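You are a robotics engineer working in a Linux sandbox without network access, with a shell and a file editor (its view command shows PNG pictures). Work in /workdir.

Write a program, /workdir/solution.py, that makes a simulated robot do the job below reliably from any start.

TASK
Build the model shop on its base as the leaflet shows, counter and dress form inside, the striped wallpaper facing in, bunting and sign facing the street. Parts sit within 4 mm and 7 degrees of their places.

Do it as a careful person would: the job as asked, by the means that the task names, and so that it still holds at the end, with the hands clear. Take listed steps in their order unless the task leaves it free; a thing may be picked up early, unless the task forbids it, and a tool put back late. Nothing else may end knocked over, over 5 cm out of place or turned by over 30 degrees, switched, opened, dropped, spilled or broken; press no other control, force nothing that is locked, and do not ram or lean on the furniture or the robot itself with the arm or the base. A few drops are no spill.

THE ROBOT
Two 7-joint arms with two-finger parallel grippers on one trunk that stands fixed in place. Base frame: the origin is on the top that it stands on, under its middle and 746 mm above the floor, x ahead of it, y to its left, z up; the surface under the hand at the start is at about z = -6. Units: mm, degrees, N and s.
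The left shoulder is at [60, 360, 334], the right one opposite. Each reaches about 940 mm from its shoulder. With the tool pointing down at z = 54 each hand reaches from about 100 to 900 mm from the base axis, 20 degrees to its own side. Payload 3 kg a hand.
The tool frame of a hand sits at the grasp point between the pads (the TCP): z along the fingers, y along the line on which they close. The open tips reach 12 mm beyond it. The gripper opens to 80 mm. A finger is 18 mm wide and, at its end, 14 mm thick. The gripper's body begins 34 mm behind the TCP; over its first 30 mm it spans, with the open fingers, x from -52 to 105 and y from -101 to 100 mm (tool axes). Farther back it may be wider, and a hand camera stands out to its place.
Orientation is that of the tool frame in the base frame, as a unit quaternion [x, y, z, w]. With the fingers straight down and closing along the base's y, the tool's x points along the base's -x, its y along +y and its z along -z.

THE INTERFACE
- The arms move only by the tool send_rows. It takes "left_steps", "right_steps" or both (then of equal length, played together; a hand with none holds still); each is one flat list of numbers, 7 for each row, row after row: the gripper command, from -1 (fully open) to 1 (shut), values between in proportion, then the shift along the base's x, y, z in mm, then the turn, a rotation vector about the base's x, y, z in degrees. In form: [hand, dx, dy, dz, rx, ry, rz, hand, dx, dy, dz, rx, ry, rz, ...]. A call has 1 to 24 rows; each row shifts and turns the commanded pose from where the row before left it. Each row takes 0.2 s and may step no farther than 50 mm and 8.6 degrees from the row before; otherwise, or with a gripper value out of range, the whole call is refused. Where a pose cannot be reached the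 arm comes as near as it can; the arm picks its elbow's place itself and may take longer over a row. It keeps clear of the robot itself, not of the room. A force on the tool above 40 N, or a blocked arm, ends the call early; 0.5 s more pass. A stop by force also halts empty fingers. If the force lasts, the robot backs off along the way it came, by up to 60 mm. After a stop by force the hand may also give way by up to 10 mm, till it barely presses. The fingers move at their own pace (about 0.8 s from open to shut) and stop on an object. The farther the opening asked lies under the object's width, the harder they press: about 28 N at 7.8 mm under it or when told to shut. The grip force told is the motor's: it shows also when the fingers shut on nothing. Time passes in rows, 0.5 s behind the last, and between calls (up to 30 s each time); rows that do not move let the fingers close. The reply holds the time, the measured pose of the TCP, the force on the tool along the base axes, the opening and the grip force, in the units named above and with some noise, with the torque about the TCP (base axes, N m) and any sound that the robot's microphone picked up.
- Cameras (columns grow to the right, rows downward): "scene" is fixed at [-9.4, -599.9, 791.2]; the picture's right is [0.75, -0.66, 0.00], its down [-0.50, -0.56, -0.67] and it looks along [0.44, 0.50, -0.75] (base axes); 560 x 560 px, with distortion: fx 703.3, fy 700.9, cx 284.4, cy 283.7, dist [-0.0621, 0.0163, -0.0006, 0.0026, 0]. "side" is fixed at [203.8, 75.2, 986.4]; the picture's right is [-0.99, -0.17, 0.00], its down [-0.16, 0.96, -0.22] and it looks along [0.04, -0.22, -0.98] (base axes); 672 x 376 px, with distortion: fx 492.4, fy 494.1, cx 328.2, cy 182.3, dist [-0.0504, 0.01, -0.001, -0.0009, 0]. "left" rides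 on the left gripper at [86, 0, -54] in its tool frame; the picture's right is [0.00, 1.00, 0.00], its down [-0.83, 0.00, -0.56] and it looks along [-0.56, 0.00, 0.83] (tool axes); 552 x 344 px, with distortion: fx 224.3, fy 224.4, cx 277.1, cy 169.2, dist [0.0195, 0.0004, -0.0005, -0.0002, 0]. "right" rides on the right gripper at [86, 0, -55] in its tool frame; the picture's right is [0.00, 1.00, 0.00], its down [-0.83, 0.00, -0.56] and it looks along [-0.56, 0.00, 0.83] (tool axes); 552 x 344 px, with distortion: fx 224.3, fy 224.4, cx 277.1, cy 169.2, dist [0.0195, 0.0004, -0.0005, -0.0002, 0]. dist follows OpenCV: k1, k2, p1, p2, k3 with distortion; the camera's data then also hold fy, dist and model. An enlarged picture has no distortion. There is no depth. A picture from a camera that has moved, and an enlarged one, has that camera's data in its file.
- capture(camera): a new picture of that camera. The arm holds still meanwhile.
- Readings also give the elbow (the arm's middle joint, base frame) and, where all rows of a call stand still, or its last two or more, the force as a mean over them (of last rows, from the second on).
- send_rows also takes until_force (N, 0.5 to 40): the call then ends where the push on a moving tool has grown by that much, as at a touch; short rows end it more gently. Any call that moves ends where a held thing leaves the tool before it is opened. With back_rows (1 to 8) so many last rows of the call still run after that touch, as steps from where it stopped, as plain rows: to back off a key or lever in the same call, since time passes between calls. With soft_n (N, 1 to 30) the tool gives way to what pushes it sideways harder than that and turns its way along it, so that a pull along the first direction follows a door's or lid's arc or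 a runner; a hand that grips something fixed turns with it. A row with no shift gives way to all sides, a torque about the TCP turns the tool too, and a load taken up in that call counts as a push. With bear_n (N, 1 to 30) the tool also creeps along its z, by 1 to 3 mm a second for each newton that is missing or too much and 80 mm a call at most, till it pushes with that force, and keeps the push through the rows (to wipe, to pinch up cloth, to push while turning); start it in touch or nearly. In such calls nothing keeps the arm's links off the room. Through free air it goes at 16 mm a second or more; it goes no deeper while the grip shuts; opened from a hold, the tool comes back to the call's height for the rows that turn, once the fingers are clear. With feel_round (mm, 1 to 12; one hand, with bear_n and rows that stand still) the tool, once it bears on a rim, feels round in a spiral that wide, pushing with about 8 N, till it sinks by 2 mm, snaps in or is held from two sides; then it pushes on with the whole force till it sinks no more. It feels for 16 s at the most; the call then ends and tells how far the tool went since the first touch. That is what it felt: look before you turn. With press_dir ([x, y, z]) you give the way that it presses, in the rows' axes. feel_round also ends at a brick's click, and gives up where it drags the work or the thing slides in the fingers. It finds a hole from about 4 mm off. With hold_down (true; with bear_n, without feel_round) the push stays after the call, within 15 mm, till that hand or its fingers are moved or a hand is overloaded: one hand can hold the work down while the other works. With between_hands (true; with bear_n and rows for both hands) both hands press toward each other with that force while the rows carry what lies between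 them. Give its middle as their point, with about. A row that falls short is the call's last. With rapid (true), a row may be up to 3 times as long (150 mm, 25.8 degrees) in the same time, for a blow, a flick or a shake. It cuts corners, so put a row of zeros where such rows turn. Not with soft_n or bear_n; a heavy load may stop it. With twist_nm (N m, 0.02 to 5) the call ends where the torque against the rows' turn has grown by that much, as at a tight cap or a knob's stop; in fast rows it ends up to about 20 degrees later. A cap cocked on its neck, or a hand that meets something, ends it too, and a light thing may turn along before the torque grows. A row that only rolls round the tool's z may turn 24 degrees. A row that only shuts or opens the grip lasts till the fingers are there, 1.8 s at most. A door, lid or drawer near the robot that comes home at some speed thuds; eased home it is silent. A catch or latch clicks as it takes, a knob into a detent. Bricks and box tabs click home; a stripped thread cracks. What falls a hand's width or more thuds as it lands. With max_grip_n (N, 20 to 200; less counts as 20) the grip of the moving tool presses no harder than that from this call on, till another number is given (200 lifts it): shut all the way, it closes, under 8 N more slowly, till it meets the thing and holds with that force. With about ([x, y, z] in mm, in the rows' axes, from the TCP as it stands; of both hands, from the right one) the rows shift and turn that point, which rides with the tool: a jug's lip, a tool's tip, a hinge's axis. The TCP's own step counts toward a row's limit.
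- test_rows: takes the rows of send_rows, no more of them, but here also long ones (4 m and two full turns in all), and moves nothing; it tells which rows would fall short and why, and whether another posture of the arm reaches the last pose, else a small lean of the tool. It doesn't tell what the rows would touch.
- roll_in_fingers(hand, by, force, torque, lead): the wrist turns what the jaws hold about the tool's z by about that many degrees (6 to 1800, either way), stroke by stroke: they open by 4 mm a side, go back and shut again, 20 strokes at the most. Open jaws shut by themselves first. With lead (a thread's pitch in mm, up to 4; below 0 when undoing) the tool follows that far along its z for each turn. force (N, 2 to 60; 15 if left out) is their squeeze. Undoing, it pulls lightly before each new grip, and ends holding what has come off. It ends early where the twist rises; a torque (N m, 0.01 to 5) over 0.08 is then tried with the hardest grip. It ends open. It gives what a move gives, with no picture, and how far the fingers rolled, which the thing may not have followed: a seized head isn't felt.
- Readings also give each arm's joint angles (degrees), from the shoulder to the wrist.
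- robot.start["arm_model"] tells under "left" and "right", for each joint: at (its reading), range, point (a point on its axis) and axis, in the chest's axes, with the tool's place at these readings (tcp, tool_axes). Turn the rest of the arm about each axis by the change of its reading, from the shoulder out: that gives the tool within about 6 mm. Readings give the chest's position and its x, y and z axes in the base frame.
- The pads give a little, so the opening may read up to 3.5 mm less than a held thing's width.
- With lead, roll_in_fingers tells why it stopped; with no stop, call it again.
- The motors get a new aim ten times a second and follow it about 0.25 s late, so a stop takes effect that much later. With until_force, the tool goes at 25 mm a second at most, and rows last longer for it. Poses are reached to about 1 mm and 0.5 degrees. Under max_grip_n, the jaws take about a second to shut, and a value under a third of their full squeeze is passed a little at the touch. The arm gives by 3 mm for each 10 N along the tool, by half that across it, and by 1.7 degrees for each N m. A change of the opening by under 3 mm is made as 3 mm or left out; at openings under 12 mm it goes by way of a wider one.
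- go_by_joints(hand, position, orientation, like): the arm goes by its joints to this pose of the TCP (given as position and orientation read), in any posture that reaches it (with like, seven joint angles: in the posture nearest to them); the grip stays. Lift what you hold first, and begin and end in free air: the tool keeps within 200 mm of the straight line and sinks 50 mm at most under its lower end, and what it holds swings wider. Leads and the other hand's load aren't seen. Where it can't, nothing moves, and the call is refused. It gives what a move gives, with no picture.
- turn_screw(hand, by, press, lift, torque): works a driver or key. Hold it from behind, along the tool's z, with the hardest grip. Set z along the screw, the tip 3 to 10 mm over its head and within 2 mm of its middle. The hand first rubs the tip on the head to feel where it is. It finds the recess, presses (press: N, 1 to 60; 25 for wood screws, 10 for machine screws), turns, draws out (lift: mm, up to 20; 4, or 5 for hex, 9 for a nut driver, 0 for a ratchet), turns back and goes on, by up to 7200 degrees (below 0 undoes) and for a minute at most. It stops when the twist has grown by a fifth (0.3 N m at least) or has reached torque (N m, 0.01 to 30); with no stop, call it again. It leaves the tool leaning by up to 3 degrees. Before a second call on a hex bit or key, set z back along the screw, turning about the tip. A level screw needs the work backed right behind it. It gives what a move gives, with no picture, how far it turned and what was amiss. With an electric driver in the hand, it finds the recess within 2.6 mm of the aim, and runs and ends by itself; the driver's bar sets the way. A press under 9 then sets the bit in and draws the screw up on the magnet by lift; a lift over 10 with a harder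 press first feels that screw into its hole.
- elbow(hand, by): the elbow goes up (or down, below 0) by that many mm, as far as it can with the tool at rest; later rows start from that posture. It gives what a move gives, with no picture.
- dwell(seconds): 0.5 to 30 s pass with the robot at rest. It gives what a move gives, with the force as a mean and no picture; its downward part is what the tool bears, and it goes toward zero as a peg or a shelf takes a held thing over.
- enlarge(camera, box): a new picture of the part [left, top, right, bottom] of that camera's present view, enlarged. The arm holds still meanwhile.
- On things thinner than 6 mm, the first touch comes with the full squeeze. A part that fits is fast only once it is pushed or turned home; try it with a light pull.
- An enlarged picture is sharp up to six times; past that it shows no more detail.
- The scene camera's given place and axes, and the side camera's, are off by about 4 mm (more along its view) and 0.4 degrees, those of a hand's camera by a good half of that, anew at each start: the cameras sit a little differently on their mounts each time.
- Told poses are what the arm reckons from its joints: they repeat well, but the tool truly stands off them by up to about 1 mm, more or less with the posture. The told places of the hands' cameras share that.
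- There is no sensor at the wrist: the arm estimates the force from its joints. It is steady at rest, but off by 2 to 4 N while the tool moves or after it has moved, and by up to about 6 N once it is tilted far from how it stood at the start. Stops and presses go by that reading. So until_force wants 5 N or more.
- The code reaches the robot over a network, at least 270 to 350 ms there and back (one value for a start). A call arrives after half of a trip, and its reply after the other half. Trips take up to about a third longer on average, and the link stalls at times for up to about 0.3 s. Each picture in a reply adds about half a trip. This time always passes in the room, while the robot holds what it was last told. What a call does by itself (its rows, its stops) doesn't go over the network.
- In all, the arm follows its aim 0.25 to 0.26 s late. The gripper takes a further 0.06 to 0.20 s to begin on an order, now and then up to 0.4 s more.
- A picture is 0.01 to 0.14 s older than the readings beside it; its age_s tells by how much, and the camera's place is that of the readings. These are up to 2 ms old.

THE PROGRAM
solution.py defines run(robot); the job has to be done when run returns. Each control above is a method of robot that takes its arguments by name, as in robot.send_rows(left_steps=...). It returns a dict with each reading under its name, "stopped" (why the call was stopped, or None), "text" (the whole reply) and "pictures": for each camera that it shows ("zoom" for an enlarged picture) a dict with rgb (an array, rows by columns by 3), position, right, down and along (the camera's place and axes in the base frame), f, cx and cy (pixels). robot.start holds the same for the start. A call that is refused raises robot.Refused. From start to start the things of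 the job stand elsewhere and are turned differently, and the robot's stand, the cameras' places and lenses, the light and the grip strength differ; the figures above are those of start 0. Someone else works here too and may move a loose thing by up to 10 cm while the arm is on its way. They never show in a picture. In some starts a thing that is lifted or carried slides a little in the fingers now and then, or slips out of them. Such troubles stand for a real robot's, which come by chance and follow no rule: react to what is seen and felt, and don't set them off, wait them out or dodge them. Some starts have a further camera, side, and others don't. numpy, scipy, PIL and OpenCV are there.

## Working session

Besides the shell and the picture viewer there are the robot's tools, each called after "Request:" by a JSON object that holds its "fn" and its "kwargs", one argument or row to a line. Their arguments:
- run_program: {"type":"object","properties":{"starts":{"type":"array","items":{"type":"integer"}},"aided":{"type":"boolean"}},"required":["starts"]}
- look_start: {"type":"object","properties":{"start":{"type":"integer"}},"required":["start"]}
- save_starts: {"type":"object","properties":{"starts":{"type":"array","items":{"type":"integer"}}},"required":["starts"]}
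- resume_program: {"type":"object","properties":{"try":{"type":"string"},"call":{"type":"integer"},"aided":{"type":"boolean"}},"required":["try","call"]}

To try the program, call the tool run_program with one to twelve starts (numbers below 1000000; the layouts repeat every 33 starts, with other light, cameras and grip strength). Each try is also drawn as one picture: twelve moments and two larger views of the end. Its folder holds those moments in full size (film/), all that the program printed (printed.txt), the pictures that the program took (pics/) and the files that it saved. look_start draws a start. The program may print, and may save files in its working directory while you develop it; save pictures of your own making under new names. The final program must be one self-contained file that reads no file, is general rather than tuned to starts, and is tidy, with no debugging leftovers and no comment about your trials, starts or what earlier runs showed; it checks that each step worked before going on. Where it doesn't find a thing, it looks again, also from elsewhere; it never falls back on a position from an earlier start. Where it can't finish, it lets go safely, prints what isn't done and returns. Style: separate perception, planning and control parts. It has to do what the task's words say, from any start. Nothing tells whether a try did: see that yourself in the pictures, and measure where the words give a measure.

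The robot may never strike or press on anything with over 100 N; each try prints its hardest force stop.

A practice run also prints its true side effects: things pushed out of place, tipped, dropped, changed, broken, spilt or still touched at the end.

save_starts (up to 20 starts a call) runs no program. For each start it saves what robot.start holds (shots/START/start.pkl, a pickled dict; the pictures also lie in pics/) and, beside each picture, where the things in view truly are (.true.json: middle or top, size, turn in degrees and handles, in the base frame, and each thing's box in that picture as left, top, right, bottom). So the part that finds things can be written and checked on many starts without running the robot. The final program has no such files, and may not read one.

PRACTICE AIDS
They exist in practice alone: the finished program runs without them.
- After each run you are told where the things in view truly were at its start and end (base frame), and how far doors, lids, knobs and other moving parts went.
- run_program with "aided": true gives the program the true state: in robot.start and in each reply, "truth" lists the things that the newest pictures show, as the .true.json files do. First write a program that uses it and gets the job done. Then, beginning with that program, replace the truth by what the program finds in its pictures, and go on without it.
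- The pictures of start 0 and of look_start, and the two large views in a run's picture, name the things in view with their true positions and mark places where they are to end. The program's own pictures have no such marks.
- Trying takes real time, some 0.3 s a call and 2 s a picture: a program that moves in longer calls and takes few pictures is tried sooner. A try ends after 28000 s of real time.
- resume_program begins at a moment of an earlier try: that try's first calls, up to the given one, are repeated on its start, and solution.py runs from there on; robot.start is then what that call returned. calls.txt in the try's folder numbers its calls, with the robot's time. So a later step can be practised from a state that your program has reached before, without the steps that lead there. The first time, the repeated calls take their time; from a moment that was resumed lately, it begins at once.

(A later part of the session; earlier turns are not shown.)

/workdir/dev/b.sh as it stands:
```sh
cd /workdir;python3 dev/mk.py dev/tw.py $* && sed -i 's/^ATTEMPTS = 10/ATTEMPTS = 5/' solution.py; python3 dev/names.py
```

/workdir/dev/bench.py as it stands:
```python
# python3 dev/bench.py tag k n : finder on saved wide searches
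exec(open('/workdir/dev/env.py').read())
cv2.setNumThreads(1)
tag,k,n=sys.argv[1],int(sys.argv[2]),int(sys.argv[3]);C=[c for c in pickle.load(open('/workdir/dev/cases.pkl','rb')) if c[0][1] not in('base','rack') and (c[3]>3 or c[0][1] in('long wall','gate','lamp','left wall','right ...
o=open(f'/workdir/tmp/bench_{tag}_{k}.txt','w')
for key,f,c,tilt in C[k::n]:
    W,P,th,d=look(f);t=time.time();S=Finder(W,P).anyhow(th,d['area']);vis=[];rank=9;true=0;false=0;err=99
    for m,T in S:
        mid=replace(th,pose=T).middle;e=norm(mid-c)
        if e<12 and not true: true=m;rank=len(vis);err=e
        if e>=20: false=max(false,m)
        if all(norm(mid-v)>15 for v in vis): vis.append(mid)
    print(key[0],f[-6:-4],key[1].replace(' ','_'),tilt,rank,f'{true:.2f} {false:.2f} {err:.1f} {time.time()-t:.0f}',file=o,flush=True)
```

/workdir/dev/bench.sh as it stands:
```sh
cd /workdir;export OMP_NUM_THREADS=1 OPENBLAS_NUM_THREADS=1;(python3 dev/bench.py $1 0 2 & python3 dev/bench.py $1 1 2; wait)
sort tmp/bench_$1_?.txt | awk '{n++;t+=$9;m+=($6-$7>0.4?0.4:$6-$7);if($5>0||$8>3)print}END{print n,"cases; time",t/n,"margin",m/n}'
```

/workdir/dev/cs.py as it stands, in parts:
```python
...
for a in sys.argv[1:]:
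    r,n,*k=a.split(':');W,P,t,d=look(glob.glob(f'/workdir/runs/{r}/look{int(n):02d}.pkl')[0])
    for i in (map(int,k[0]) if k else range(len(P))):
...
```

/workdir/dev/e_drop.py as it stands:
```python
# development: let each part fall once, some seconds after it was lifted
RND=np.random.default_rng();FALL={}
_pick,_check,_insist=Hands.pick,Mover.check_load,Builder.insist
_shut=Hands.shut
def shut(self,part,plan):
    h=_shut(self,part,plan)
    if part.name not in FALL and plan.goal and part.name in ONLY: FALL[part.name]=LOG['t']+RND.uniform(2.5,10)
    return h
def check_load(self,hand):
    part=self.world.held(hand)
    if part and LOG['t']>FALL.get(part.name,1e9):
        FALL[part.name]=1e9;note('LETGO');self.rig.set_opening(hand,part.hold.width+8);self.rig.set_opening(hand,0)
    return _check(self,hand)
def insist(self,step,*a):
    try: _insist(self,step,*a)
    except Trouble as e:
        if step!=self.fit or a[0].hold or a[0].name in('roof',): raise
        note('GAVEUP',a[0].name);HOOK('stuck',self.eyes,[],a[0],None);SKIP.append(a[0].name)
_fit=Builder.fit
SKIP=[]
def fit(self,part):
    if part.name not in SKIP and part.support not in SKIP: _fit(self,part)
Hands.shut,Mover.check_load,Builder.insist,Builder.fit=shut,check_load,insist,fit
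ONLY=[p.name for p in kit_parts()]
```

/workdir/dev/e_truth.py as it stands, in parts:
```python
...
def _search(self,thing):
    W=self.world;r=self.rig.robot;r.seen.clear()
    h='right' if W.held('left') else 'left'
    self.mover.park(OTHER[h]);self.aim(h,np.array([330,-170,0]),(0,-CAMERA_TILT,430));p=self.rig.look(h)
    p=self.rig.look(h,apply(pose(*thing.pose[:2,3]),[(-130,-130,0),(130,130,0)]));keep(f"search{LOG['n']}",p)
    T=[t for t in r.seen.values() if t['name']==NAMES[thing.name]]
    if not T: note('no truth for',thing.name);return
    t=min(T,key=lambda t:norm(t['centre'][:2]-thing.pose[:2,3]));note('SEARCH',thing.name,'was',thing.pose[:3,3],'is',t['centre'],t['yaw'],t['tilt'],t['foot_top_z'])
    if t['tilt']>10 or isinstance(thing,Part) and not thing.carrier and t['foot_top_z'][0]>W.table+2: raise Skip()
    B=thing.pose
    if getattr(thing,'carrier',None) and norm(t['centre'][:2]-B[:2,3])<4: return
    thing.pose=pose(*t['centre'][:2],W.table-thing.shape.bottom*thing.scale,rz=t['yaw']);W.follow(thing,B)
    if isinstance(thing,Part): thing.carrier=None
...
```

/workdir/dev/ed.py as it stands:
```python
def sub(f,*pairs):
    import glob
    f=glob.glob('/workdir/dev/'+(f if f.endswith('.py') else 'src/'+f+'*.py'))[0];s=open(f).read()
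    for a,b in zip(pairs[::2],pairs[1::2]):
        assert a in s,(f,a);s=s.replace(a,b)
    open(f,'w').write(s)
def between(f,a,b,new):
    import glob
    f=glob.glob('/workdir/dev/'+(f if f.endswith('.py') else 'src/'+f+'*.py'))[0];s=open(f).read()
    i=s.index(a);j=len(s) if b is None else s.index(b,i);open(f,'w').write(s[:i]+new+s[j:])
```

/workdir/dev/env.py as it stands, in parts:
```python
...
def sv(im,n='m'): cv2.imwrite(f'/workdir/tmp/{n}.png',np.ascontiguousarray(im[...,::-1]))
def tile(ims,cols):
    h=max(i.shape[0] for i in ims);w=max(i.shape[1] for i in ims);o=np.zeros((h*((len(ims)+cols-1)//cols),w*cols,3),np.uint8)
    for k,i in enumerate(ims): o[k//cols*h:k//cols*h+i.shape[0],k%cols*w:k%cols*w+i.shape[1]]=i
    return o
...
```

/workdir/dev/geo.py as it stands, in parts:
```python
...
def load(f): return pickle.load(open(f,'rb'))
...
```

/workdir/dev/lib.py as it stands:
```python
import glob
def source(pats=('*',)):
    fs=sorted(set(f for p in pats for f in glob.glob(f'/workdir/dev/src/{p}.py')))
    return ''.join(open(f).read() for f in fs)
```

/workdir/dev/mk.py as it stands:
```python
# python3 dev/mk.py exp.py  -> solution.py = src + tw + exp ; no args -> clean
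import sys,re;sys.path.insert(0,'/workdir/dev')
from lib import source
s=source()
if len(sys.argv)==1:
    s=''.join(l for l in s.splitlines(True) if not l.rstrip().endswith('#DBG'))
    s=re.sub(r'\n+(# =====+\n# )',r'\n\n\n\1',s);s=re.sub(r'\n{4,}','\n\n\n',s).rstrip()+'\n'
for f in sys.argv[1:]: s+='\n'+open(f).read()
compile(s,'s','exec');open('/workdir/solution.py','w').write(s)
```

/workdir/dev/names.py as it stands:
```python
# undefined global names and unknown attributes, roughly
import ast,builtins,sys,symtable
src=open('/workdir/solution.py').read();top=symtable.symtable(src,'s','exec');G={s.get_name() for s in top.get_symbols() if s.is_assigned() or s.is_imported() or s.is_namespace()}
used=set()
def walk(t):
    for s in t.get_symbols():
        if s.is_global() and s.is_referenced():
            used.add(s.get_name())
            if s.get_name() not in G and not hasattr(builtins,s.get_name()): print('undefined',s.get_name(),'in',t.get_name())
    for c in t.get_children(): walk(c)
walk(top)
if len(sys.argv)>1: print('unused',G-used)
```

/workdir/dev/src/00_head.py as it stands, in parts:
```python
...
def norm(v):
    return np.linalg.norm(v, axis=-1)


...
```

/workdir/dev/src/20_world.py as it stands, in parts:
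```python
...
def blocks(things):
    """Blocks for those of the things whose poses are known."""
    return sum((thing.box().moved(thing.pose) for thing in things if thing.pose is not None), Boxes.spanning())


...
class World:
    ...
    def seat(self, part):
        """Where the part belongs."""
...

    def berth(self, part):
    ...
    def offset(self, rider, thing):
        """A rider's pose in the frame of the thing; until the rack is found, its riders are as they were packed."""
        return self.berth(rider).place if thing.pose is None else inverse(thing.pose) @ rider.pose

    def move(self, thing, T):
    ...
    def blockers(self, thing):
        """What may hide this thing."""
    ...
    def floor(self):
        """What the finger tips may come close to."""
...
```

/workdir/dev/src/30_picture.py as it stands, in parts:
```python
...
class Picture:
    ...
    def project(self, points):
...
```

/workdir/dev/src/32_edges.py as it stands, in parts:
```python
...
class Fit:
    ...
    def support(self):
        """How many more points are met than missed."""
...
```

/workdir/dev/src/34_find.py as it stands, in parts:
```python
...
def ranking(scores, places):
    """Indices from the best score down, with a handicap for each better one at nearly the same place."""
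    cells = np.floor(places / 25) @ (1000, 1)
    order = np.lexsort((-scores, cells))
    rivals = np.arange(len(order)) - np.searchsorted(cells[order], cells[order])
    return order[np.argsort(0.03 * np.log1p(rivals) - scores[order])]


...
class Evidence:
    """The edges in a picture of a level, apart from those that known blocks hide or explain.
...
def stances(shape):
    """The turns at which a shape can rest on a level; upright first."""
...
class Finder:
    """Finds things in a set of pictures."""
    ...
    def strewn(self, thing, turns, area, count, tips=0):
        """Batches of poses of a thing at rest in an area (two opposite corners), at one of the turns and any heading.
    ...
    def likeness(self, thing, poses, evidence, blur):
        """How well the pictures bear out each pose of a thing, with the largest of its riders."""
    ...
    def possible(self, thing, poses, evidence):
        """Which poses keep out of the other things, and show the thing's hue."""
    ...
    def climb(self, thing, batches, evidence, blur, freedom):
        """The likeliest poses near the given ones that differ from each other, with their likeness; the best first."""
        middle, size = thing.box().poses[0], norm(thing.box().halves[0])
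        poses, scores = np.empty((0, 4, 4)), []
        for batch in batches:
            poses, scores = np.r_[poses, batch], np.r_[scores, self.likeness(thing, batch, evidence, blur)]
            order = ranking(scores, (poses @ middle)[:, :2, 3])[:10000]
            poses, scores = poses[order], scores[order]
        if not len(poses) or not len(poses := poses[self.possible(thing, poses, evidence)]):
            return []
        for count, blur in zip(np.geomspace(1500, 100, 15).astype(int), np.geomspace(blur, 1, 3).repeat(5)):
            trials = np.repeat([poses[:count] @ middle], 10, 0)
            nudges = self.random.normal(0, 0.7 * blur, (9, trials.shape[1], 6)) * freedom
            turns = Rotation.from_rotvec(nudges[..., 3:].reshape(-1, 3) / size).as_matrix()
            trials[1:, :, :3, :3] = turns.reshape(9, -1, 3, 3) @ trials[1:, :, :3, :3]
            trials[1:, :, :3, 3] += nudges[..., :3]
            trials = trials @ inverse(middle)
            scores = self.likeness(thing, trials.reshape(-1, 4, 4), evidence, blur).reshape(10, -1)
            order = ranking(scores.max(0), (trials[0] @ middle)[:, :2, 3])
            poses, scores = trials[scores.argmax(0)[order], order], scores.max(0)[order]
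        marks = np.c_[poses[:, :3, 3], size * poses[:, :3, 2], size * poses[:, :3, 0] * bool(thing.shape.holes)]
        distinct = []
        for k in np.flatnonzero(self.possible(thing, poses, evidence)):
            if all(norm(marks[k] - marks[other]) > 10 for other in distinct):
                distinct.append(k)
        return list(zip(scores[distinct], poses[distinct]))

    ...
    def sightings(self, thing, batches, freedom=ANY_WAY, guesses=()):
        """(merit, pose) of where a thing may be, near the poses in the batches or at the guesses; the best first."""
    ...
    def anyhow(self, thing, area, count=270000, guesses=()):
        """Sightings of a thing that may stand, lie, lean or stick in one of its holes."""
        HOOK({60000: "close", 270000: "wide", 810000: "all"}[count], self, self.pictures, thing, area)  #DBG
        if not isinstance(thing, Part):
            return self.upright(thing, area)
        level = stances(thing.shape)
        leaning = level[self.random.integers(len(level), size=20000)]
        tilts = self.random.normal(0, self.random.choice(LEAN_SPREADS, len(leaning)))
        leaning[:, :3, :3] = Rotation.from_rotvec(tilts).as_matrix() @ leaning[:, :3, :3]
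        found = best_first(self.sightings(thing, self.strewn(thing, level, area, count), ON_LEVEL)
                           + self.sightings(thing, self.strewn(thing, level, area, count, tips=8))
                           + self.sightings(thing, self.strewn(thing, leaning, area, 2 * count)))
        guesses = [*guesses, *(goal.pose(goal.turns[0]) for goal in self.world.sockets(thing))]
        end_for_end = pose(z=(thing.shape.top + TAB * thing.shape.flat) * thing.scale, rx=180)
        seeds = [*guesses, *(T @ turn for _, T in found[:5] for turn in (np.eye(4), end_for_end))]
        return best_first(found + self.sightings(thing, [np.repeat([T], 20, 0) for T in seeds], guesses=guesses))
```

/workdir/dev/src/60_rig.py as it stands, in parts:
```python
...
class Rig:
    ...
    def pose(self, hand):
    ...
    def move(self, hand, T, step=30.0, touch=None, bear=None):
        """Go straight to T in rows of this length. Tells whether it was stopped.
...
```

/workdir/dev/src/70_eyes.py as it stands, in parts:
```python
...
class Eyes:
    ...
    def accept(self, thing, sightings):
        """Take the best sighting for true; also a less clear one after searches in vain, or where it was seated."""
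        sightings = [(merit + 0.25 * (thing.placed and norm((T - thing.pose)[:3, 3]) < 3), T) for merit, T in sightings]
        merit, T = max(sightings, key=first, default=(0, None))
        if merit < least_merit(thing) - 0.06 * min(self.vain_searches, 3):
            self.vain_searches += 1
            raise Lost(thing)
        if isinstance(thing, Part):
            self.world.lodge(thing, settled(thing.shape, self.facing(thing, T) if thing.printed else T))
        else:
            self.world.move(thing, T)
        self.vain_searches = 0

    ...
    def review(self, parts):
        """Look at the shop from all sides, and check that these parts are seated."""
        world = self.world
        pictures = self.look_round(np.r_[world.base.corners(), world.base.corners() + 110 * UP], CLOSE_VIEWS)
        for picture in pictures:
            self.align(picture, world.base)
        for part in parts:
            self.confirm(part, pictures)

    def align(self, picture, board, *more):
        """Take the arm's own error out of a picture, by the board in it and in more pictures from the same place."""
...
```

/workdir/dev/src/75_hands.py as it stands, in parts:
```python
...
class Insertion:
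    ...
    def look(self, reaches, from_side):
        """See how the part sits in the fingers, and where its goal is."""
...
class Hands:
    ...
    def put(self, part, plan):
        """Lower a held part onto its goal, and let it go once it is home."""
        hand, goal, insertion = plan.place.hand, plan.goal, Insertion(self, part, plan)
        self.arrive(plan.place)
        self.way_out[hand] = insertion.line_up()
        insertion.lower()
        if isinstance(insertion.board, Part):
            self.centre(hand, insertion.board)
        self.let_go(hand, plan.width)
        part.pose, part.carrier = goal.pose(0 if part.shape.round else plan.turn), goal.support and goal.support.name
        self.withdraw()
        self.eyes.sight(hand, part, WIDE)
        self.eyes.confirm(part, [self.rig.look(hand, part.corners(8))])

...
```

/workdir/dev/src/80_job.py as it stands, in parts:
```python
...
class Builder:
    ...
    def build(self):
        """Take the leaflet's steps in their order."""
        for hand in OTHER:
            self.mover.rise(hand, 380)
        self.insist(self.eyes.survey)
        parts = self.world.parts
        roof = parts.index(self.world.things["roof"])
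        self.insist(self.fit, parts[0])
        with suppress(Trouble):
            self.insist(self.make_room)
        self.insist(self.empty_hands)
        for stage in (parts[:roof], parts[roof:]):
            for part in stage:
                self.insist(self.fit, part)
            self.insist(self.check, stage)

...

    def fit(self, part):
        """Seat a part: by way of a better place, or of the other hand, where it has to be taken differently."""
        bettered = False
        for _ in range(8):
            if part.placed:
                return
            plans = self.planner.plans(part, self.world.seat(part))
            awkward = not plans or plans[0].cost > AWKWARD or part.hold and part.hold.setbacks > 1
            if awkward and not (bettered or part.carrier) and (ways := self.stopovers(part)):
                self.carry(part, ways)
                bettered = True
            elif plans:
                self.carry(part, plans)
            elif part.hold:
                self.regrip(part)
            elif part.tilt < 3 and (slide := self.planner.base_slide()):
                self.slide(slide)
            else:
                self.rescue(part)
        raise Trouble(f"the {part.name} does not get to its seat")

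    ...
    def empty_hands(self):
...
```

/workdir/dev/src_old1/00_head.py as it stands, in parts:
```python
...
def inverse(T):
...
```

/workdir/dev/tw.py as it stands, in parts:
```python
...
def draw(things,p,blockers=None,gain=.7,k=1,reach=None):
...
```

```bash
cd /workdir && cat > tmp/e.py <<'E'
exec(open('/workdir/dev/ed.py').read())
sub('20','''        return self.berth(rider).place if thing.pose is None else inverse(thing.pose) @ rider.pose
''','''        if isinstance(thing, Part):
            return self.seat(rider).place
        return self.berth(rider).place if thing.pose is None else inverse(thing.pose) @ rider.pose
''')
sub('75','''        part.pose, part.carrier = goal.pose(0 if part.shape.round else plan.turn), goal.support and goal.support.name
''','''        self.world.move(part, goal.pose(0 if part.shape.round else plan.turn))
        part.carrier = goal.support and goal.support.name
''')
sub('80','''            for part in stage:
                self.insist(self.fit, part)
''','''            for part in stage:
                self.insist(self.advance, part)
''','''        for part in parts:
            self.fit(part)
        self.eyes.review(parts)
''','''        self.advance(parts[-1])
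        self.eyes.review(parts)
''','''    def fit(self, part):''','''    def advance(self, last):
        """Seat the parts up to this one, and so again any earlier one that has come off."""
        parts = self.world.parts
        for part in parts[:parts.index(last) + 1]:
            if not (part.placed or part.hold):
                self.empty_hands()
            self.fit(part)

    def fit(self, part):''')
sub('e_drop.py','if step!=self.fit or','if step not in(self.fit,self.advance) or')
E
python3 tmp/e.py; sleep 200; cat tmp/benchB.txt; cat tmp/bench_B_?.txt | wc -l
```

```text
159
```

```bash
cd /workdir && sleep 20; cat tmp/benchB.txt; join <(cat tmp/bench_A_?.txt | awk '{print $1"_"$2"_"$3,$4,$6,$7}' | sort) <(cat tmp/bench_B_?.txt | awk '{print $1"_"$2"_"$3,$6,$7}' | sort) | awk '($5-$3>0.08||$3-$5>0.08||$5-$6<0.08)'
```

```text
027_start0 03 stand 90 0 0.68 0.59 9.1 16
029_start8 18 stand 90 0 0.69 0.56 3.4 17
034_start15 07 stand 90 2 0.55 0.67 3.0 18
034_start16 15 left_wall 37 9 0.00 0.60 99.0 18
034_start16 23 left_wall 90 0 0.96 0.62 8.1 18
039_start28 08 window 0 12 0.09 0.73 1.0 18
041_start66 18 left_wall 90 9 0.00 0.74 99.0 16
041_start85 40 gate 110 9 0.00 0.78 99.0 16
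160 cases; time 17.3938 margin 0.29325
028_start1_08_stand 90 0.68 0.61 0.67 0.60
030_start8_07_roof 0 0.00 0.64 1.17 0.41
031_start0_17_roof 0 1.03 0.56 0.95 0.52
034_start15_07_stand 90 0.63 0.56 0.55 0.67
034_start16_15_left_wall 37 0.97 0.69 0.00 0.60
034_start16_48_window 0 0.92 0.64 0.95 0.89
034_start16_56_sign 0 0.99 0.50 0.90 0.53
034_start17_22_long_wall 0 0.98 0.95 0.91 0.91
039_start28_08_window 0 0.09 0.64 0.09 0.73
039_start29_05_gate 81 0.66 0.60 0.70 0.70
041_start66_18_left_wall 90 0.00 0.74 0.00 0.74
041_start66_32_gate 0 0.79 0.68 0.77 0.73
041_start66_40_chimney 87 0.96 0.52 0.87 0.47
041_start68_37_lamp 14 0.76 0.43 1.03 0.48
041_start85_09_roof 0 0.00 0.69 1.22 0.58
041_start85_29_dress_form 4 1.02 0.00 0.92 0.00
041_start85_40_gate 110 0.00 0.88 0.00 0.78
```

```bash
cd /workdir && cat > dev/why.py <<'E'
exec(open('/workdir/dev/env.py').read())
C=pickle.load(open('/workdir/dev/cases.pkl','rb'));ims=[];_r=ranking
for a in sys.argv[1:]:
    r,n=a.split(':');key,f,c,tilt=[x for x in C if x[1].endswith(f'{r}/look{int(n):02d}.pkl')][0];c=np.array(c)
    W,P,t,d=look(f);F=Finder(W,P);ranking=_r
    S=[s for s in F.anyhow(t,c[:2]+np.array([[-4],[4]]),60000) if norm(replace(t,pose=s[1]).middle-c)<4]
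    if not S: print(a,'no truth');T=None
    else:
        T=S[0][1];known=blocks(p for p in W.parts if p is not t and not p.shape.holes)+W.backdrop
        ev=[Evidence(p,W.table,known) for p in P]
        print(a,t.name,'merit',round(S[0][0],2),[round(F.likeness(t,T[None],ev,b)[0],2) for b in (3.4,1.85,1)],F.possible(t,T[None],ev));out=[]
        def ranking(scores,places):
            o=_r(scores,places);k=np.flatnonzero(norm(places[o]-c[:2])<5)
            if len(scores) in(1500,691,263,100): out.append(f"{len(scores)}:{scores[o[0]]:.2f}-{scores[o[-1]]:.2f}@{places[o[0]].round()}"+(f"#{k[0]}={scores[o[k[0]]]:.2f}" if len(k) else '#-')+'\n'*(len(scores)==100))
            return o
        F.anyhow(t,d['area']);print('',*out[:12])
    for p in P:
        im=draw([replace(t,pose=T)] if T is not None else [],p,W.blockers(t));u=(p.size-p.project(c[None])[0]).astype(int);x,y=np.clip(u-(200,150),0,None);ims.append(im[y:y+300,x:x+400])
sv(tile(ims,3))
E
python3 dev/why.py 041_start85:40 041_start66:18 034_start16:15
```

```text
041_start85:40 no truth
041_start66:18 no truth
034_start16:15 left wall merit 0.95 [np.float64(0.46), np.float64(0.41), np.float64(0.38)] [ True]
 1500:0.48-0.18@[ 140. -261.]#588=0.27 691:0.49-0.23@[ 136. -263.]#- 263:0.44-0.26@[ 138. -262.]#- 100:0.34-0.23@[ 139. -263.]#-
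 1500:0.45-0.19@[ 139. -263.]#43=0.38 691:0.51-0.27@[ 163. -282.]#9=0.45 263:0.51-0.33@[ 162. -284.]#12=0.40 100:0.44-0.31@[ 163. -283.]#9=0.37
 1500:0.48-0.21@[ 138. -262.]#2=0.43 691:0.52-0.26@[ 168. -352.]#5=0.47 263:0.46-0.26@[ 169. -363.]#20=0.38 100:0.44-0.29@[ 165. -345.]#21=0.33
```

View /workdir/tmp/m.png

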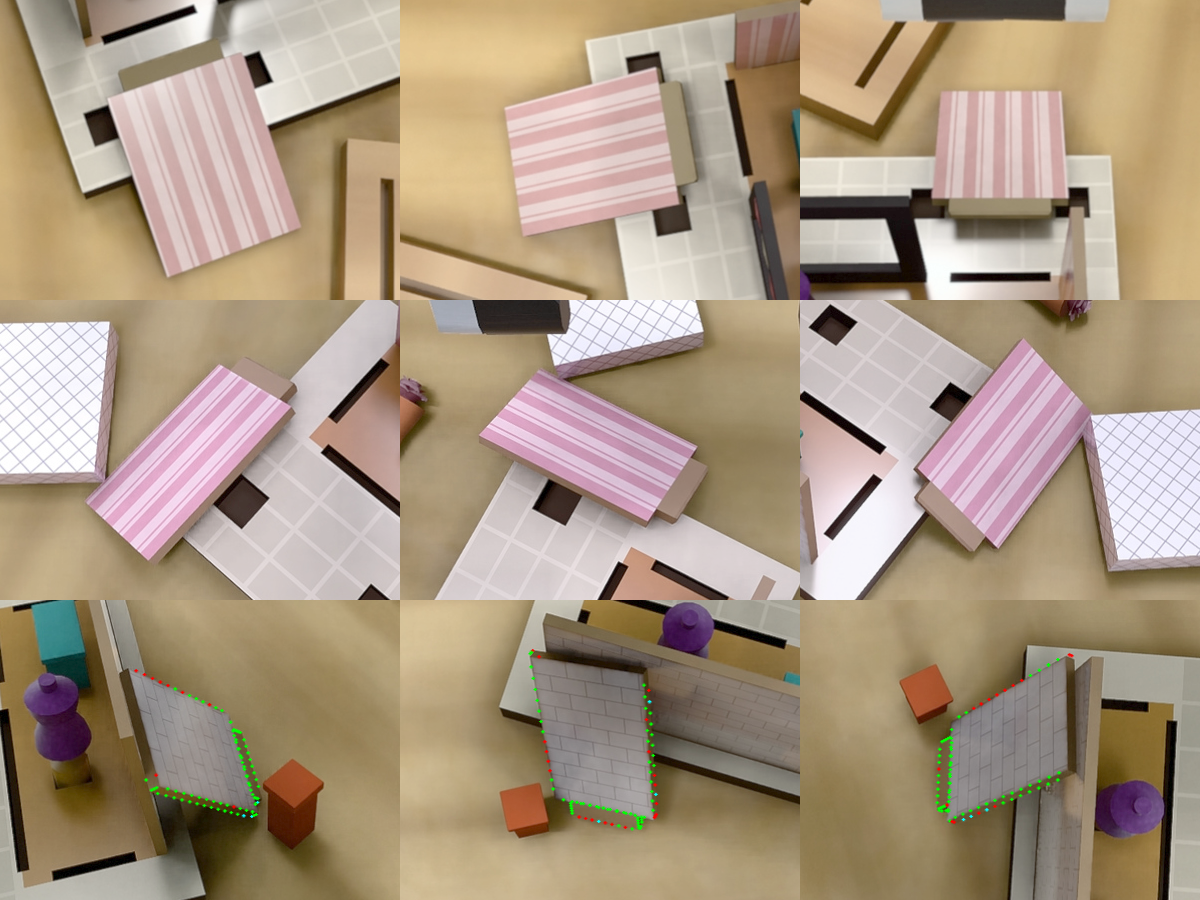

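```bash
cd /workdir && cat dev/src/32_edges.py | head -150; cat > tmp/a.py <<'E'
exec(open('/workdir/dev/env.py').read())
C=pickle.load(open('/workdir/dev/cases.pkl','rb'));ims=[]
for a in sys.argv[1:]:
    r,n=a.split(':');key,f,c,tilt=[x for x in C if x[1].endswith(f'{r}/look{int(n):02d}.pkl')][0];c=np.array(c)
    W,P,t,d=look(f);F=Finder(W,P);print(c,W.table)
    S=F.anyhow(t,c[:2]+np.array([[-4],[4]]),60000)
    for m,T in S[:7]: print(round(m,2),(replace(t,pose=T).middle-c).round(1),T[2,:3].round(2))
    for p in P:
        im=draw([replace(t,pose=S[0][1])],p,W.blockers(t));u=(p.size-p.project(c[None])[0]).astype(int);x,y=np.clip(u-(200,150),0,None);ims.append(im[y:y+300,x:x+400])
sv(tile(ims,3))
E
python3 tmp/a.py 041_start85:40 041_start66:18
```

```text
# =============================================================================
# Perception: fitting the kit's shapes to the edges in pictures
# =============================================================================

HOLE_PLAY = 0.2
PAD_MIDDLE = 4.0


@dataclass
class Edges:
    """Points on a shape's edges. faces are the two normals there; dark points into a hole."""
    points: np.ndarray
    along: np.ndarray
    faces: np.ndarray
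    dark: np.ndarray

    def __getitem__(self, chosen):
        return Edges(self.points[chosen], self.along[chosen], self.faces[chosen], self.dark[chosen])

    def __len__(self):
        return len(self.points)


def side_faces(shape):
    low, high = shape.rings[:-1], shape.rings[1:]
    return unit(np.cross(np.roll(low, -1, 1) - low, high - low))


@cache
def edges_of(shape):
    rings, sides = shape.rings, side_faces(shape)
    cap = np.tile(UP, (1, rings.shape[1], 1))
    faces = np.concatenate([-cap, sides, cap])
    none = np.zeros(3)
    lines = [(*line, none) for group in ((rings, np.roll(rings, -1, 1), faces[:-1], faces[1:]),
                                         (rings[:-1], rings[1:], sides, np.roll(sides, 1, 1)))
             for line in zip(*(part.reshape(-1, 3) for part in group))]
    for x, y, length, width in shape.holes:
        corners = (x, y, shape.top) + np.array([(1, 1, 0), (-1, 1, 0), (-1, -1, 0), (1, -1, 0)]) * (
            length / 2 + HOLE_PLAY, width / 2 + HOLE_PLAY, 0)
        lines += [(a, b, UP, UP, np.cross(UP, unit(b - a))) for a, b in zip(corners, np.roll(corners, -1, 0))]
    samples = []
    for a, b, first, second, dark in lines:
        length = norm(b - a)
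        count = int(np.ceil(length / 2 if length < 4 else np.sqrt(length) * 1.5))
        samples += [(a + (b - a) * (k + 1) / (count + 1), unit(b - a), (first, second), dark) for k in range(count)]
    return Edges(*map(np.array, zip(*samples)))


def hides_itself(shape, eye, points):
    """Which points on the shape it hides from the eye, both in its own frame."""
    hidden = np.zeros(len(points), bool)
    starts = points + 0.4 * unit(eye - points)
    for low, high, sides in zip(shape.rings[:-1], shape.rings[1:], side_faces(shape)):
        if high[0, 2] > low[0, 2]:
            normals = np.vstack([sides, -UP, UP])
            outside = starts @ normals.T - np.r_[dot(sides, low), -low[0, 2], high[0, 2]] + 0.1
            closing = (starts - eye) @ normals.T
            with np.errstate(divide="ignore", invalid="ignore"):
                crossing = outside / closing
            enter = np.where(closing > 0, crossing, 0).max(1)
            hidden |= np.maximum(enter, 0) < np.where(closing < 0, crossing, 1).min(1)
    return hidden


def edges_facing(shape, eye):
    """The outline, the creases and the holes of a shape as an eye in its frame sees them."""
    edges = edges_of(shape)
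    facing = dot(edges.faces, unit(eye - edges.points)[:, None])
    sharp = (dot(edges.faces[:, 0], edges.faces[:, 1]) < 0.6) | edges.dark.any(1)
    edges = edges[(facing.max(1) > 0) & ((facing.min(1) <= 0) | sharp & (facing.min(1) > 0.1))]
    return edges[~hides_itself(shape, eye, edges.points)]


def visible_edges(thing, picture, blockers=None):
    """The edges of a thing that a picture shows."""
    eye = picture.camera[:3, 3]
    edges = edges_facing(thing.shape, apply(inverse(thing.pose), eye) / thing.scale)
    points = apply(thing.pose, edges.points * thing.scale)
    seen = picture.inside(picture.project(points), 4) & ((points - eye) @ picture.camera[:3, 2] > 20)
    seen[seen] = ~picture.robot.hide(eye, points[seen])
    if blockers is not None:
        seen[seen] = ~blockers.hide(eye, points[seen], 0.8)
    return edges[seen]


def finger_outline(opening):
    """The fingers as they stand in their own camera's view."""
    inner = opening / 2
    return Boxes.spanning(*[(-half, half, side * (inner + near), side * (inner + far), z0, z1) for side in (-1, 1)
                            for half, near, far, z0, z1 in ((10, 0.3, 15.5, -7.5, 13), (11.5, 8, 22, -19, -7),
                                                            (12, 13, 28, -40, -19))])


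def normals_in_picture(thing, picture, edges):
    """Pixels of the edges, unit normals there (into the hole, at a hole's rim), and pixels for each mm."""
    def pixels(points):
        return picture.project(apply(thing.pose, points * thing.scale))

    at = pixels(edges.points)
    normals = unit(pixels(edges.points + edges.along) - at)[:, ::-1] * (1, -1)
    normals *= np.where(dot(pixels(edges.points + edges.dark) - at, normals) < 0, -1, 1)[:, None]
    depth = (apply(thing.pose, edges.points * thing.scale) - picture.camera[:3, 3]) @ picture.camera[:3, 2]
    return at, normals, picture.focal / depth


def edge_profiles(picture, pixels, normals, dark, reach):
    """Offsets across the edges, in pixels, and how strong an edge there is at each."""
    offsets = np.arange(-np.ceil(reach) - 2, np.ceil(reach) + 2.1, 0.5)
    lines = pixels[:, None] + offsets[:, None] * normals[:, None]
    sideways = (normals[:, ::-1] * (1, -1))[:, None]
    light = np.mean([picture.sample(picture.light, lines + k * sideways) for k in (-3, -1.5, 0, 1.5, 3)], 0)
    slope = ndimage.gaussian_filter1d(light, 2.0, axis=1, order=1) / (light.mean(1, keepdims=True) + 0.02) * 5
    strength = np.where(dark[:, None], np.maximum(-slope.mean(-1), 0), norm(slope) / np.sqrt(3))
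    return offsets, strength


def match_edges(thing, picture, edges, reach):
    """Look up to reach mm across each edge for it: pixels found, normals, weights, and pixels for each mm."""
    pixels, normals, density = normals_in_picture(thing, picture, edges)
    span = np.maximum(reach * density, 2.5)
    offsets, strength = edge_profiles(picture, pixels, normals, edges.dark.any(1), span.max())
    before, here, after = strength[:, :-2], strength[:, 1:-1], strength[:, 2:]
    away = offsets[1:-1] / span[:, None]
    merit = np.sqrt(here) * np.exp(-away ** 2) * ((here >= before) & (here > after) & (np.abs(away) <= 1))
    pick = np.arange(len(edges)), merit.argmax(1)
    before, here, after = before[pick], here[pick], after[pick]
    offset = offsets[1:-1][pick[1]] + 0.25 * (before - after) / np.minimum(before - 2 * here + after, -1e-6)
    weights = np.clip((here - 0.04) / 0.16, 0, 1) * (merit[pick] > 0)
    return pixels + np.clip(offset, -span, span)[:, None] * normals, normals, weights, density


@dataclass
class Fit:
    """met tells, for each view and each point on its edges, whether the picture has an edge there."""
    values: np.ndarray
    met: list

    @property
    def share(self):
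        return sum(map(sum, self.met)) / (sum(map(len, self.met)) + 15)

    @property
    def support(self):
        """How many more points are met than missed."""
        return sum((2 * met - 1).sum() for met in self.met)

    @property
    def worst_share(self):
        return min((met.mean() for met in self.met if len(met) > 20), default=1.0)
[ 396. -285.   13.] -3.348669386617308
0.81 [ 4.   8.2 31.7] [0.3  0.22 0.93]
0.8 [ 3.8  8.6 32.8] [0.3  0.23 0.93]
0.78 [-2.2  7.2 31.7] [ 0.31 -0.15  0.94]
0.78 [-2.2  7.2 31.7] [ 0.31 -0.15  0.94]
0.77 [-12.7   5.4  31.8] [ 0.31 -0.19  0.93]
0.72 [-13.    5.2  31.6] [ 0.3  -0.2   0.93]
0.7 [ 2.4 10.1 37.8] [-0.3   0.07 -0.95]
[ 335. -126.    7.] -5.733896465726893
0.71 [-12.4   3.7  29.4] [0.25 0.2  0.95]
0.71 [-7.5  1.4 27.9] [-0.22 -0.29  0.93]
0.71 [-4.6 -1.2 11.5] [-0.08 -0.23  0.97]
0.7 [-7.5  1.4 28.1] [-0.22 -0.29  0.93]
0.7 [-12.2   3.5  29. ] [0.25 0.19 0.95]
0.7 [-12.2   3.5  29.1] [0.25 0.19 0.95]
0.69 [-16.2   3.5  37.2] [-0.09  0.32 -0.94]
```

View /workdir/tmp/m.png

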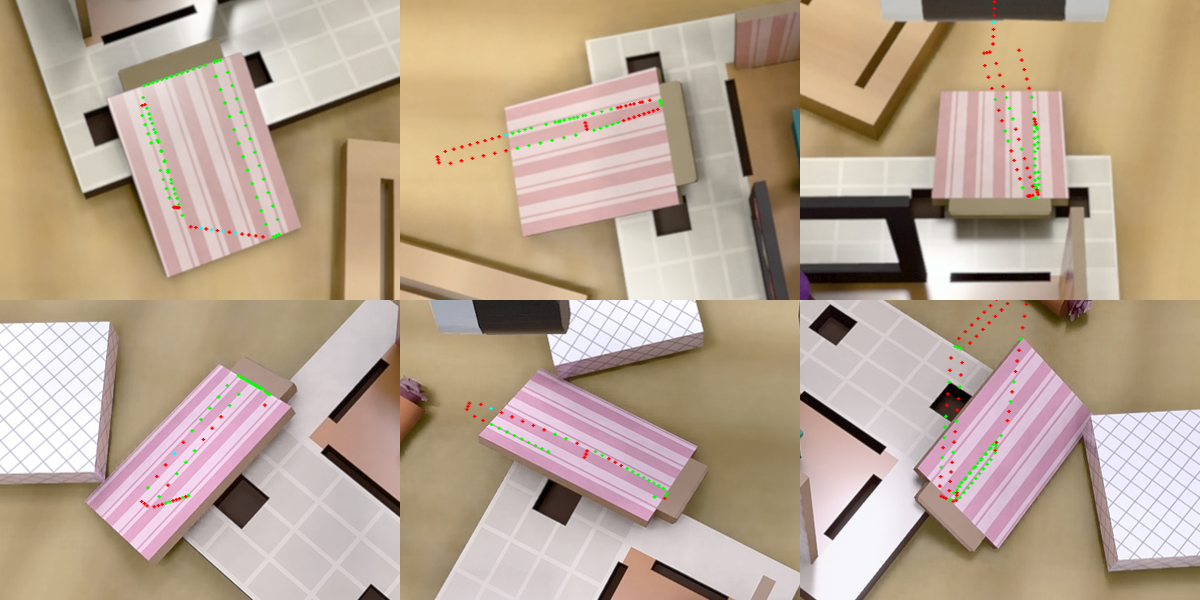

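```bash
cd /workdir && cat > tmp/a.py <<'E'
exec(open('/workdir/dev/env.py').read())
C=pickle.load(open('/workdir/dev/cases.pkl','rb'));ims=[]
for a in sys.argv[1:]:
    r,n=a.split(':');key,f,c,tilt=[x for x in C if x[1].endswith(f'{r}/look{int(n):02d}.pkl')][0];c=np.array(c)
    W,P,t,d=look(f);F=Finder(W,P);st=stances(t.shape);print(st[:,2,:3].round(2).tolist())
    flat=st[np.abs(st[:,2,1])>.9]
    for area,cnt in((c[:2]+np.array([[-4],[4]]),60000),(d['area'],90000),(d['area'],270000)):
        S=F.sightings(t,F.strewn(t,flat,area,cnt,8))
        print([(round(float(m),2),(replace(t,pose=T).middle-c).round().tolist()) for m,T in S[:3]])
        if cnt==60000: T=S[0][1]
    known=blocks(p for p in W.parts if p is not t and not p.shape.holes)+W.backdrop
    ev=[Evidence(p,W.table,known) for p in P];print([round(F.likeness(t,T[None],ev,b)[0],2) for b in (3.4,1.85,1)])
E
python3 tmp/a.py 041_start85:40 041_start66:18
```

```text
[[0.0, 0.0, 1.0], [0.0, 1.0, 0.0], [0.0, -1.0, -0.0], [-1.0, 0.0, 0.0], [-0.0, 0.0, -1.0], [1.0, 0.0, -0.0]]
[(0.81, [1.0, -1.0, -7.0]), (0.69, [0.0, -0.0, -4.0])]
[(0.8, [1.0, -1.0, -7.0]), (0.8, [12.0, -64.0, 18.0]), (0.74, [161.0, -172.0, -6.0])]
[(1.06, [-0.0, 1.0, -2.0]), (0.8, [1.0, -1.0, -7.0]), (0.66, [162.0, -148.0, -7.0])]
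[np.float64(0.43), np.float64(0.42), np.float64(0.39)]
[[0.0, 0.0, 1.0], [0.0, 1.0, 0.0], [0.0, -1.0, -0.0], [-1.0, 0.0, 0.0], [-0.0, 0.0, -1.0], [1.0, 0.0, -0.0]]
[(1.02, [1.0, -0.0, -0.0]), (0.8, [5.0, 8.0, -0.0])]
[(1.02, [1.0, -0.0, -0.0]), (0.72, [-201.0, -177.0, -12.0]), (0.66, [-200.0, -168.0, -9.0])]
[(1.02, [1.0, -0.0, -0.0]), (0.76, [1.0, 0.0, -1.0]), (0.7, [-200.0, -177.0, -11.0])]
[np.float64(0.4), np.float64(0.45), np.float64(0.44)]
```

```bash
cd /workdir && cat > tmp/e.py <<'E'
exec(open('/workdir/dev/ed.py').read())
sub('34','''        leaning = level[self''','''        thickness = np.ptp(level[:, 2, :3] @ thing.shape.rings.reshape(-1, 3).T, axis=1)
        lying = level[thickness < thickness.min() + 1]
        leaning = level[self''','self.strewn(thing, level, area, count, tips=8)','self.strewn(thing, lying, area, count, tips=8)',
'''    cells = np.floor(places / 25) @ (1000, 1)''','''    cells = np.floor(places / 25) @ (1e6, 1e3, 1)''','@ middle)[:, :2, 3])','@ middle)[:, :3, 3])')
sub('why.py','places[o]-c[:2]','places[o]-c')
E
python3 tmp/e.py; bash dev/bench.sh C > tmp/benchC.txt 2>&1; cat tmp/benchC.txt
```

```text
Still running in the background as job /tmp/bash_jobs.1000/70ac2cca9661 (pid 29595).
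```

```bash
cd /workdir && cat tmp/benchC.txt; join <(cat tmp/bench_B_?.txt | awk '{print $1"_"$2"_"$3,$4,$6,$7}' | sort) <(cat tmp/bench_C_?.txt | awk '{print $1"_"$2"_"$3,$6,$7}' | sort) | awk '($5-$3>0.08||$3-$5>0.08||$5-$6<0.05)'; bash dev/b.sh dev/e_drop.py
```

```text
027_start0 03 stand 90 0 0.68 0.52 8.9 17
029_start8 18 stand 90 0 0.70 0.57 3.4 19
034_start15 07 stand 90 1 0.60 0.65 2.8 19
034_start16 15 left_wall 37 9 0.00 0.60 99.0 18
034_start17 22 long_wall 0 1 0.91 0.93 0.8 18
034_start17 39 left_wall 0 1 0.87 0.92 1.0 18
039_start28 08 window 0 14 0.09 0.67 1.0 18
160 cases; time 17.4812 margin 0.308875
034_start15_07_stand 90 0.55 0.67 0.60 0.65
034_start16_15_left_wall 37 0.00 0.60 0.00 0.60
034_start16_48_window 0 0.95 0.89 0.96 0.92
034_start17_22_long_wall 0 0.91 0.91 0.91 0.93
034_start17_39_left_wall 0 0.87 0.72 0.87 0.92
039_start28_08_window 0 0.09 0.73 0.09 0.67
039_start29_05_gate 81 0.70 0.70 1.02 0.67
041_start66_18_left_wall 90 0.00 0.74 1.02 0.74
041_start66_32_gate 0 0.77 0.73 0.76 0.74
041_start85_40_gate 110 0.00 0.78 1.08 0.79
```

```bash
cd /workdir && grep -c "LETGO" solution.py && grep -n "def advance" solution.py && ls runs | tail -2
```

```text
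1
2573:    def advance(self, last):
041_start83
041_start85
```

Request:
{"fn": "run_program", "kwargs": {
  "starts": [69,70,72,74],
  "aided": true
}}

```text
start 69: the program ran to its end; ended at 3785 s after 1958 calls; force stops 1, the hardest at 40 N; side effects: none; picture: runs/042_start69/film.png
truly, at the start (base frame, mm): shop base middle [289.0, -184.0, 2.0], turned -91.0 degrees; shop counter middle [176.0, -349.0, 11.0], turned -24.0 degrees; dress form stand middle [528.0, -115.0, 17.0], turned -101.0 degrees; dress form middle [329.0, -354.0, 12.0], turned 114.0 degrees; long shop wall middle [411.0, 41.0, 40.0], turned -92.0 degrees; short shop wall middle [275.0, 90.0, 40.0], turned -92.0 degrees; short shop wall middle [318.0, -3.0, 40.0], turned -92.0 degrees; gate panel middle [321.0, 84.0, 40.0], turned -92.0 degrees; window panel middle [365.0, 42.0, 40.0], turned -92.0 degrees; shop roof middle [510.0, -276.0, 4.0], turned 100.0 degrees; shop sign middle [229.0, 81.0, 17.0], turned -92.0 degrees; chimney middle [415.0, -179.0, 11.0], turned -135.0 degrees; rose pot middle [404.0, -336.0, 10.0], turned -53.0 degrees; rose pot middle [474.0, -115.0, 10.0], turned 63.0 degrees; street lamp middle [227.0, 0.0, 44.0], turned -92.0 degrees; book page middle [433.0, -557.0, 9.0], turned -87.0 degrees
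truly, at the end (base frame, mm): shop base middle [262.0, -140.0, 2.0], turned 164.0 degrees; shop counter middle [284.0, -174.0, 16.0], turned -16.0 degrees; dress form stand middle [229.0, -152.0, 22.0], turned 65.0 degrees; dress form middle [229.0, -152.0, 47.0], turned 101.0 degrees; long shop wall middle [249.0, -186.0, 40.0], turned 164.0 degrees; short shop wall middle [327.0, -182.0, 40.0], turned 74.0 degrees; short shop wall middle [184.0, -142.0, 40.0], turned -106.0 degrees; gate panel middle [310.0, -151.0, 40.0], turned 164.0 degrees; window panel middle [235.0, -130.0, 40.0], turned 164.0 degrees; shop roof middle [255.0, -162.0, 84.0], turned 164.0 degrees; shop sign middle [272.0, -150.0, 102.0], turned 164.0 degrees; chimney middle [199.0, -156.0, 101.0], turned 164.0 degrees; rose pot middle [349.0, -127.0, 16.0], turned 70.0 degrees; rose pot middle [289.0, -110.0, 16.0], turned -17.0 degrees; street lamp middle [196.0, -81.0, 44.0], turned -14.0 degrees; spacer strip middle [249.0, -714.0, 7.0], turned 3.0 degrees
BAD [] 0

start 70: the program ran to its end; ended at 2753 s after 1457 calls; force stops 0; side effects: none; picture: runs/042_start70/film.png
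truly, at the start (base frame, mm): shop base middle [155.0, -94.0, -1.0], turned 171.0 degrees; shop counter middle [339.0, -101.0, 9.0], turned 146.0 degrees; dress form stand middle [109.0, -191.0, 15.0], turned 134.0 degrees; dress form middle [436.0, -346.0, 10.0], turned -138.0 degrees; long shop wall middle [493.0, 55.0, 40.0], turned -93.0 degrees; short shop wall middle [349.0, 110.0, 40.0], turned -93.0 degrees; short shop wall middle [393.0, 10.0, 40.0], turned -93.0 degrees; gate panel middle [397.0, 102.0, 40.0], turned -93.0 degrees; window panel middle [444.0, 57.0, 40.0], turned -93.0 degrees; shop roof middle [463.0, -164.0, 2.0], turned 141.0 degrees; shop sign middle [300.0, 101.0, 15.0], turned -93.0 degrees; chimney middle [294.0, -185.0, 9.0], turned -78.0 degrees; rose pot middle [254.0, -321.0, 8.0], turned -68.0 degrees; rose pot middle [251.0, -255.0, 8.0], turned 41.0 degrees; street lamp middle [296.0, 15.0, 44.0], turned -93.0 degrees; book page middle [336.0, -558.0, 6.0], turned -97.0 degrees
truly, at the end (base frame, mm): shop base middle [155.0, -93.0, -1.0], turned 172.0 degrees; shop counter middle [183.0, -125.0, 14.0], turned -8.0 degrees; dress form middle [122.0, -110.0, 47.0], turned 163.0 degrees; long shop wall middle [148.0, -143.0, 40.0], turned 172.0 degrees; short shop wall middle [431.0, -65.0, -6.0], turned -109.0 degrees; short shop wall middle [73.0, -105.0, 40.0], turned -98.0 degrees; gate panel middle [207.0, -96.0, 40.0], turned 172.0 degrees; window panel middle [125.0, -85.0, 40.0], turned 172.0 degrees; shop roof middle [152.0, -117.0, 87.0], turned 172.0 degrees; shop sign middle [167.0, -102.0, 105.0], turned 171.0 degrees; chimney middle [91.0, -119.0, 105.0], turned 172.0 degrees; rose pot middle [245.0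, -66.0, 14.0], turned 10.0 degrees; rose pot middle [180.0, -57.0, 14.0], turned 104.0 degrees; street lamp middle [77.0, -40.0, 44.0], turned -33.0 degrees; book back board middle [269.0, -741.0, 14.0], turned -97.0 degrees; spacer strip middle [125.0, -724.0, 4.0], turned -7.0 degrees
BAD [('left wall', [158.6, -0.5, 0.1], 0, 180)] 1

start 72: the program ran to its end; ended at 4478 s after 2299 calls; force stops 0; side effects: none; picture: runs/042_start72/film.png
truly, at the start (base frame, mm): shop base middle [322.0, -328.0, 2.0], turned -88.0 degrees; shop counter middle [209.0, -211.0, 11.0], turned -171.0 degrees; dress form stand middle [210.0, -295.0, 16.0], turned 143.0 degrees; dress form middle [125.0, -554.0, 11.0], turned -9.0 degrees; long shop wall middle [478.0, -59.0, 39.0], turned -68.0 degrees; short shop wall middle [337.0, -68.0, 39.0], turned -68.0 degrees; short shop wall middle [412.0, -134.0, 39.0], turned -68.0 degrees; gate panel middle [380.0, -56.0, 39.0], turned -68.0 degrees; window panel middle [436.0, -76.0, 39.0], turned -68.0 degrees; shop roof middle [488.0, -427.0, 4.0], turned 80.0 degrees; shop sign middle [299.0, -94.0, 16.0], turned -68.0 degrees; chimney middle [401.0, -499.0, 11.0], turned 22.0 degrees; rose pot middle [323.0, -538.0, 10.0], turned -29.0 degrees; rose pot middle [201.0, -433.0, 10.0], turned -1.0 degrees; street lamp middle [329.0, -168.0, 42.0], turned -68.0 degrees; book page middle [390.0, -707.0, 9.0], turned -92.0 degrees
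truly, at the end (base frame, mm): shop base middle [370.0, -329.0, 2.0], turned -146.0 degrees; shop counter middle [409.0, -334.0, 15.0], turned -146.0 degrees; dress form middle [358.0, -361.0, 45.0], turned 46.0 degrees; long shop wall middle [397.0, -369.0, 39.0], turned -146.0 degrees; short shop wall middle [442.0, -307.0, 39.0], turned 124.0 degrees; short shop wall middle [322.0, -387.0, 39.0], turned -56.0 degrees; gate panel middle [408.0, -300.0, 39.0], turned -146.0 degrees; window panel middle [345.0, -342.0, 39.0], turned -146.0 degrees; shop roof middle [382.0, -347.0, 82.0], turned -147.0 degrees; shop sign middle [383.0, -327.0, 99.0], turned -147.0 degrees; chimney middle [342.0, -385.0, 98.0], turned 124.0 degrees; rose pot middle [365.0, -289.0, 15.0], turned -38.0 degrees; rose pot middle [414.0, -257.0, 15.0], turned 136.0 degrees; street lamp middle [285.0, -341.0, 42.0], turned 6.0 degrees; book page middle [207.0, -699.0, 9.0], turned -92.0 degrees; book cover middle [299.0, -703.0, 9.0], turned -92.0 degrees
BAD [] 0

start 74: the program ran to its end; ended at 2542 s after 1326 calls; force stops 0; side effects: none; picture: runs/042_start74/film.png
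truly, at the start (base frame, mm): shop base middle [274.0, -200.0, 2.0], turned -74.0 degrees; shop counter middle [435.0, -382.0, 11.0], turned 21.0 degrees; dress form stand middle [441.0, -43.0, 17.0], turned -64.0 degrees; dress form middle [295.0, -361.0, 12.0], turned -70.0 degrees; long shop wall middle [317.0, 29.0, 39.0], turned -88.0 degrees; short shop wall middle [185.0, 69.0, 39.0], turned -88.0 degrees; short shop wall middle [232.0, -17.0, 39.0], turned -88.0 degrees; gate panel middle [229.0, 65.0, 39.0], turned -88.0 degrees; window panel middle [274.0, 28.0, 39.0], turned -88.0 degrees; shop roof middle [438.0, -240.0, 4.0], turned 100.0 degrees; shop sign middle [142.0, 58.0, 17.0], turned -88.0 degrees; chimney middle [377.0, -424.0, 11.0], turned -8.0 degrees; rose pot middle [374.0, -365.0, 10.0], turned 141.0 degrees; rose pot middle [125.0, -184.0, 10.0], turned 109.0 degrees; street lamp middle [145.0, -20.0, 42.0], turned -88.0 degrees; shop leaflet middle [584.0, -224.0, 118.0], turned -89.0 degrees
truly, at the end (base frame, mm): shop base middle [217.0, -191.0, 2.0], turned 168.0 degrees; shop counter middle [240.0, -221.0, 16.0], turned 169.0 degrees; dress form stand middle [186.0, -204.0, 21.0], turned 108.0 degrees; dress form middle [187.0, -204.0, 45.0], turned -87.0 degrees; long shop wall middle [207.0, -235.0, 39.0], turned 168.0 degrees; short shop wall middle [282.0, -225.0, 39.0], turned 78.0 degrees; short shop wall middle [141.0, -197.0, 39.0], turned -102.0 degrees; gate panel middle [229.0, 63.0, 39.0], turned -88.0 degrees; window panel middle [274.0, 26.0, 39.0], turned -88.0 degrees; shop roof middle [438.0, -240.0, 4.0], turned 100.0 degrees; shop sign middle [142.0, 56.0, 17.0], turned -88.0 degrees; chimney middle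 [377.0, -424.0, 11.0], turned -8.0 degrees; rose pot middle [374.0, -365.0, 10.0], turned 141.0 degrees; rose pot middle [107.0, -177.0, 10.0], turned 134.0 degrees; street lamp middle [144.0, -21.0, 42.0], turned -88.0 degrees; spacer strip middle [177.0, -738.0, 7.0], turned 0.0 degrees
Not done, since the base is not where it was. Not seated: window, gate, roof, chimney, sign, lamp, left pot, middle pot.
BAD [('right wall', [2.6, 0.4, 0.5], 4, 0), ('window', [-176.1, 521.2, 304.5], 30, 147)] 9
```

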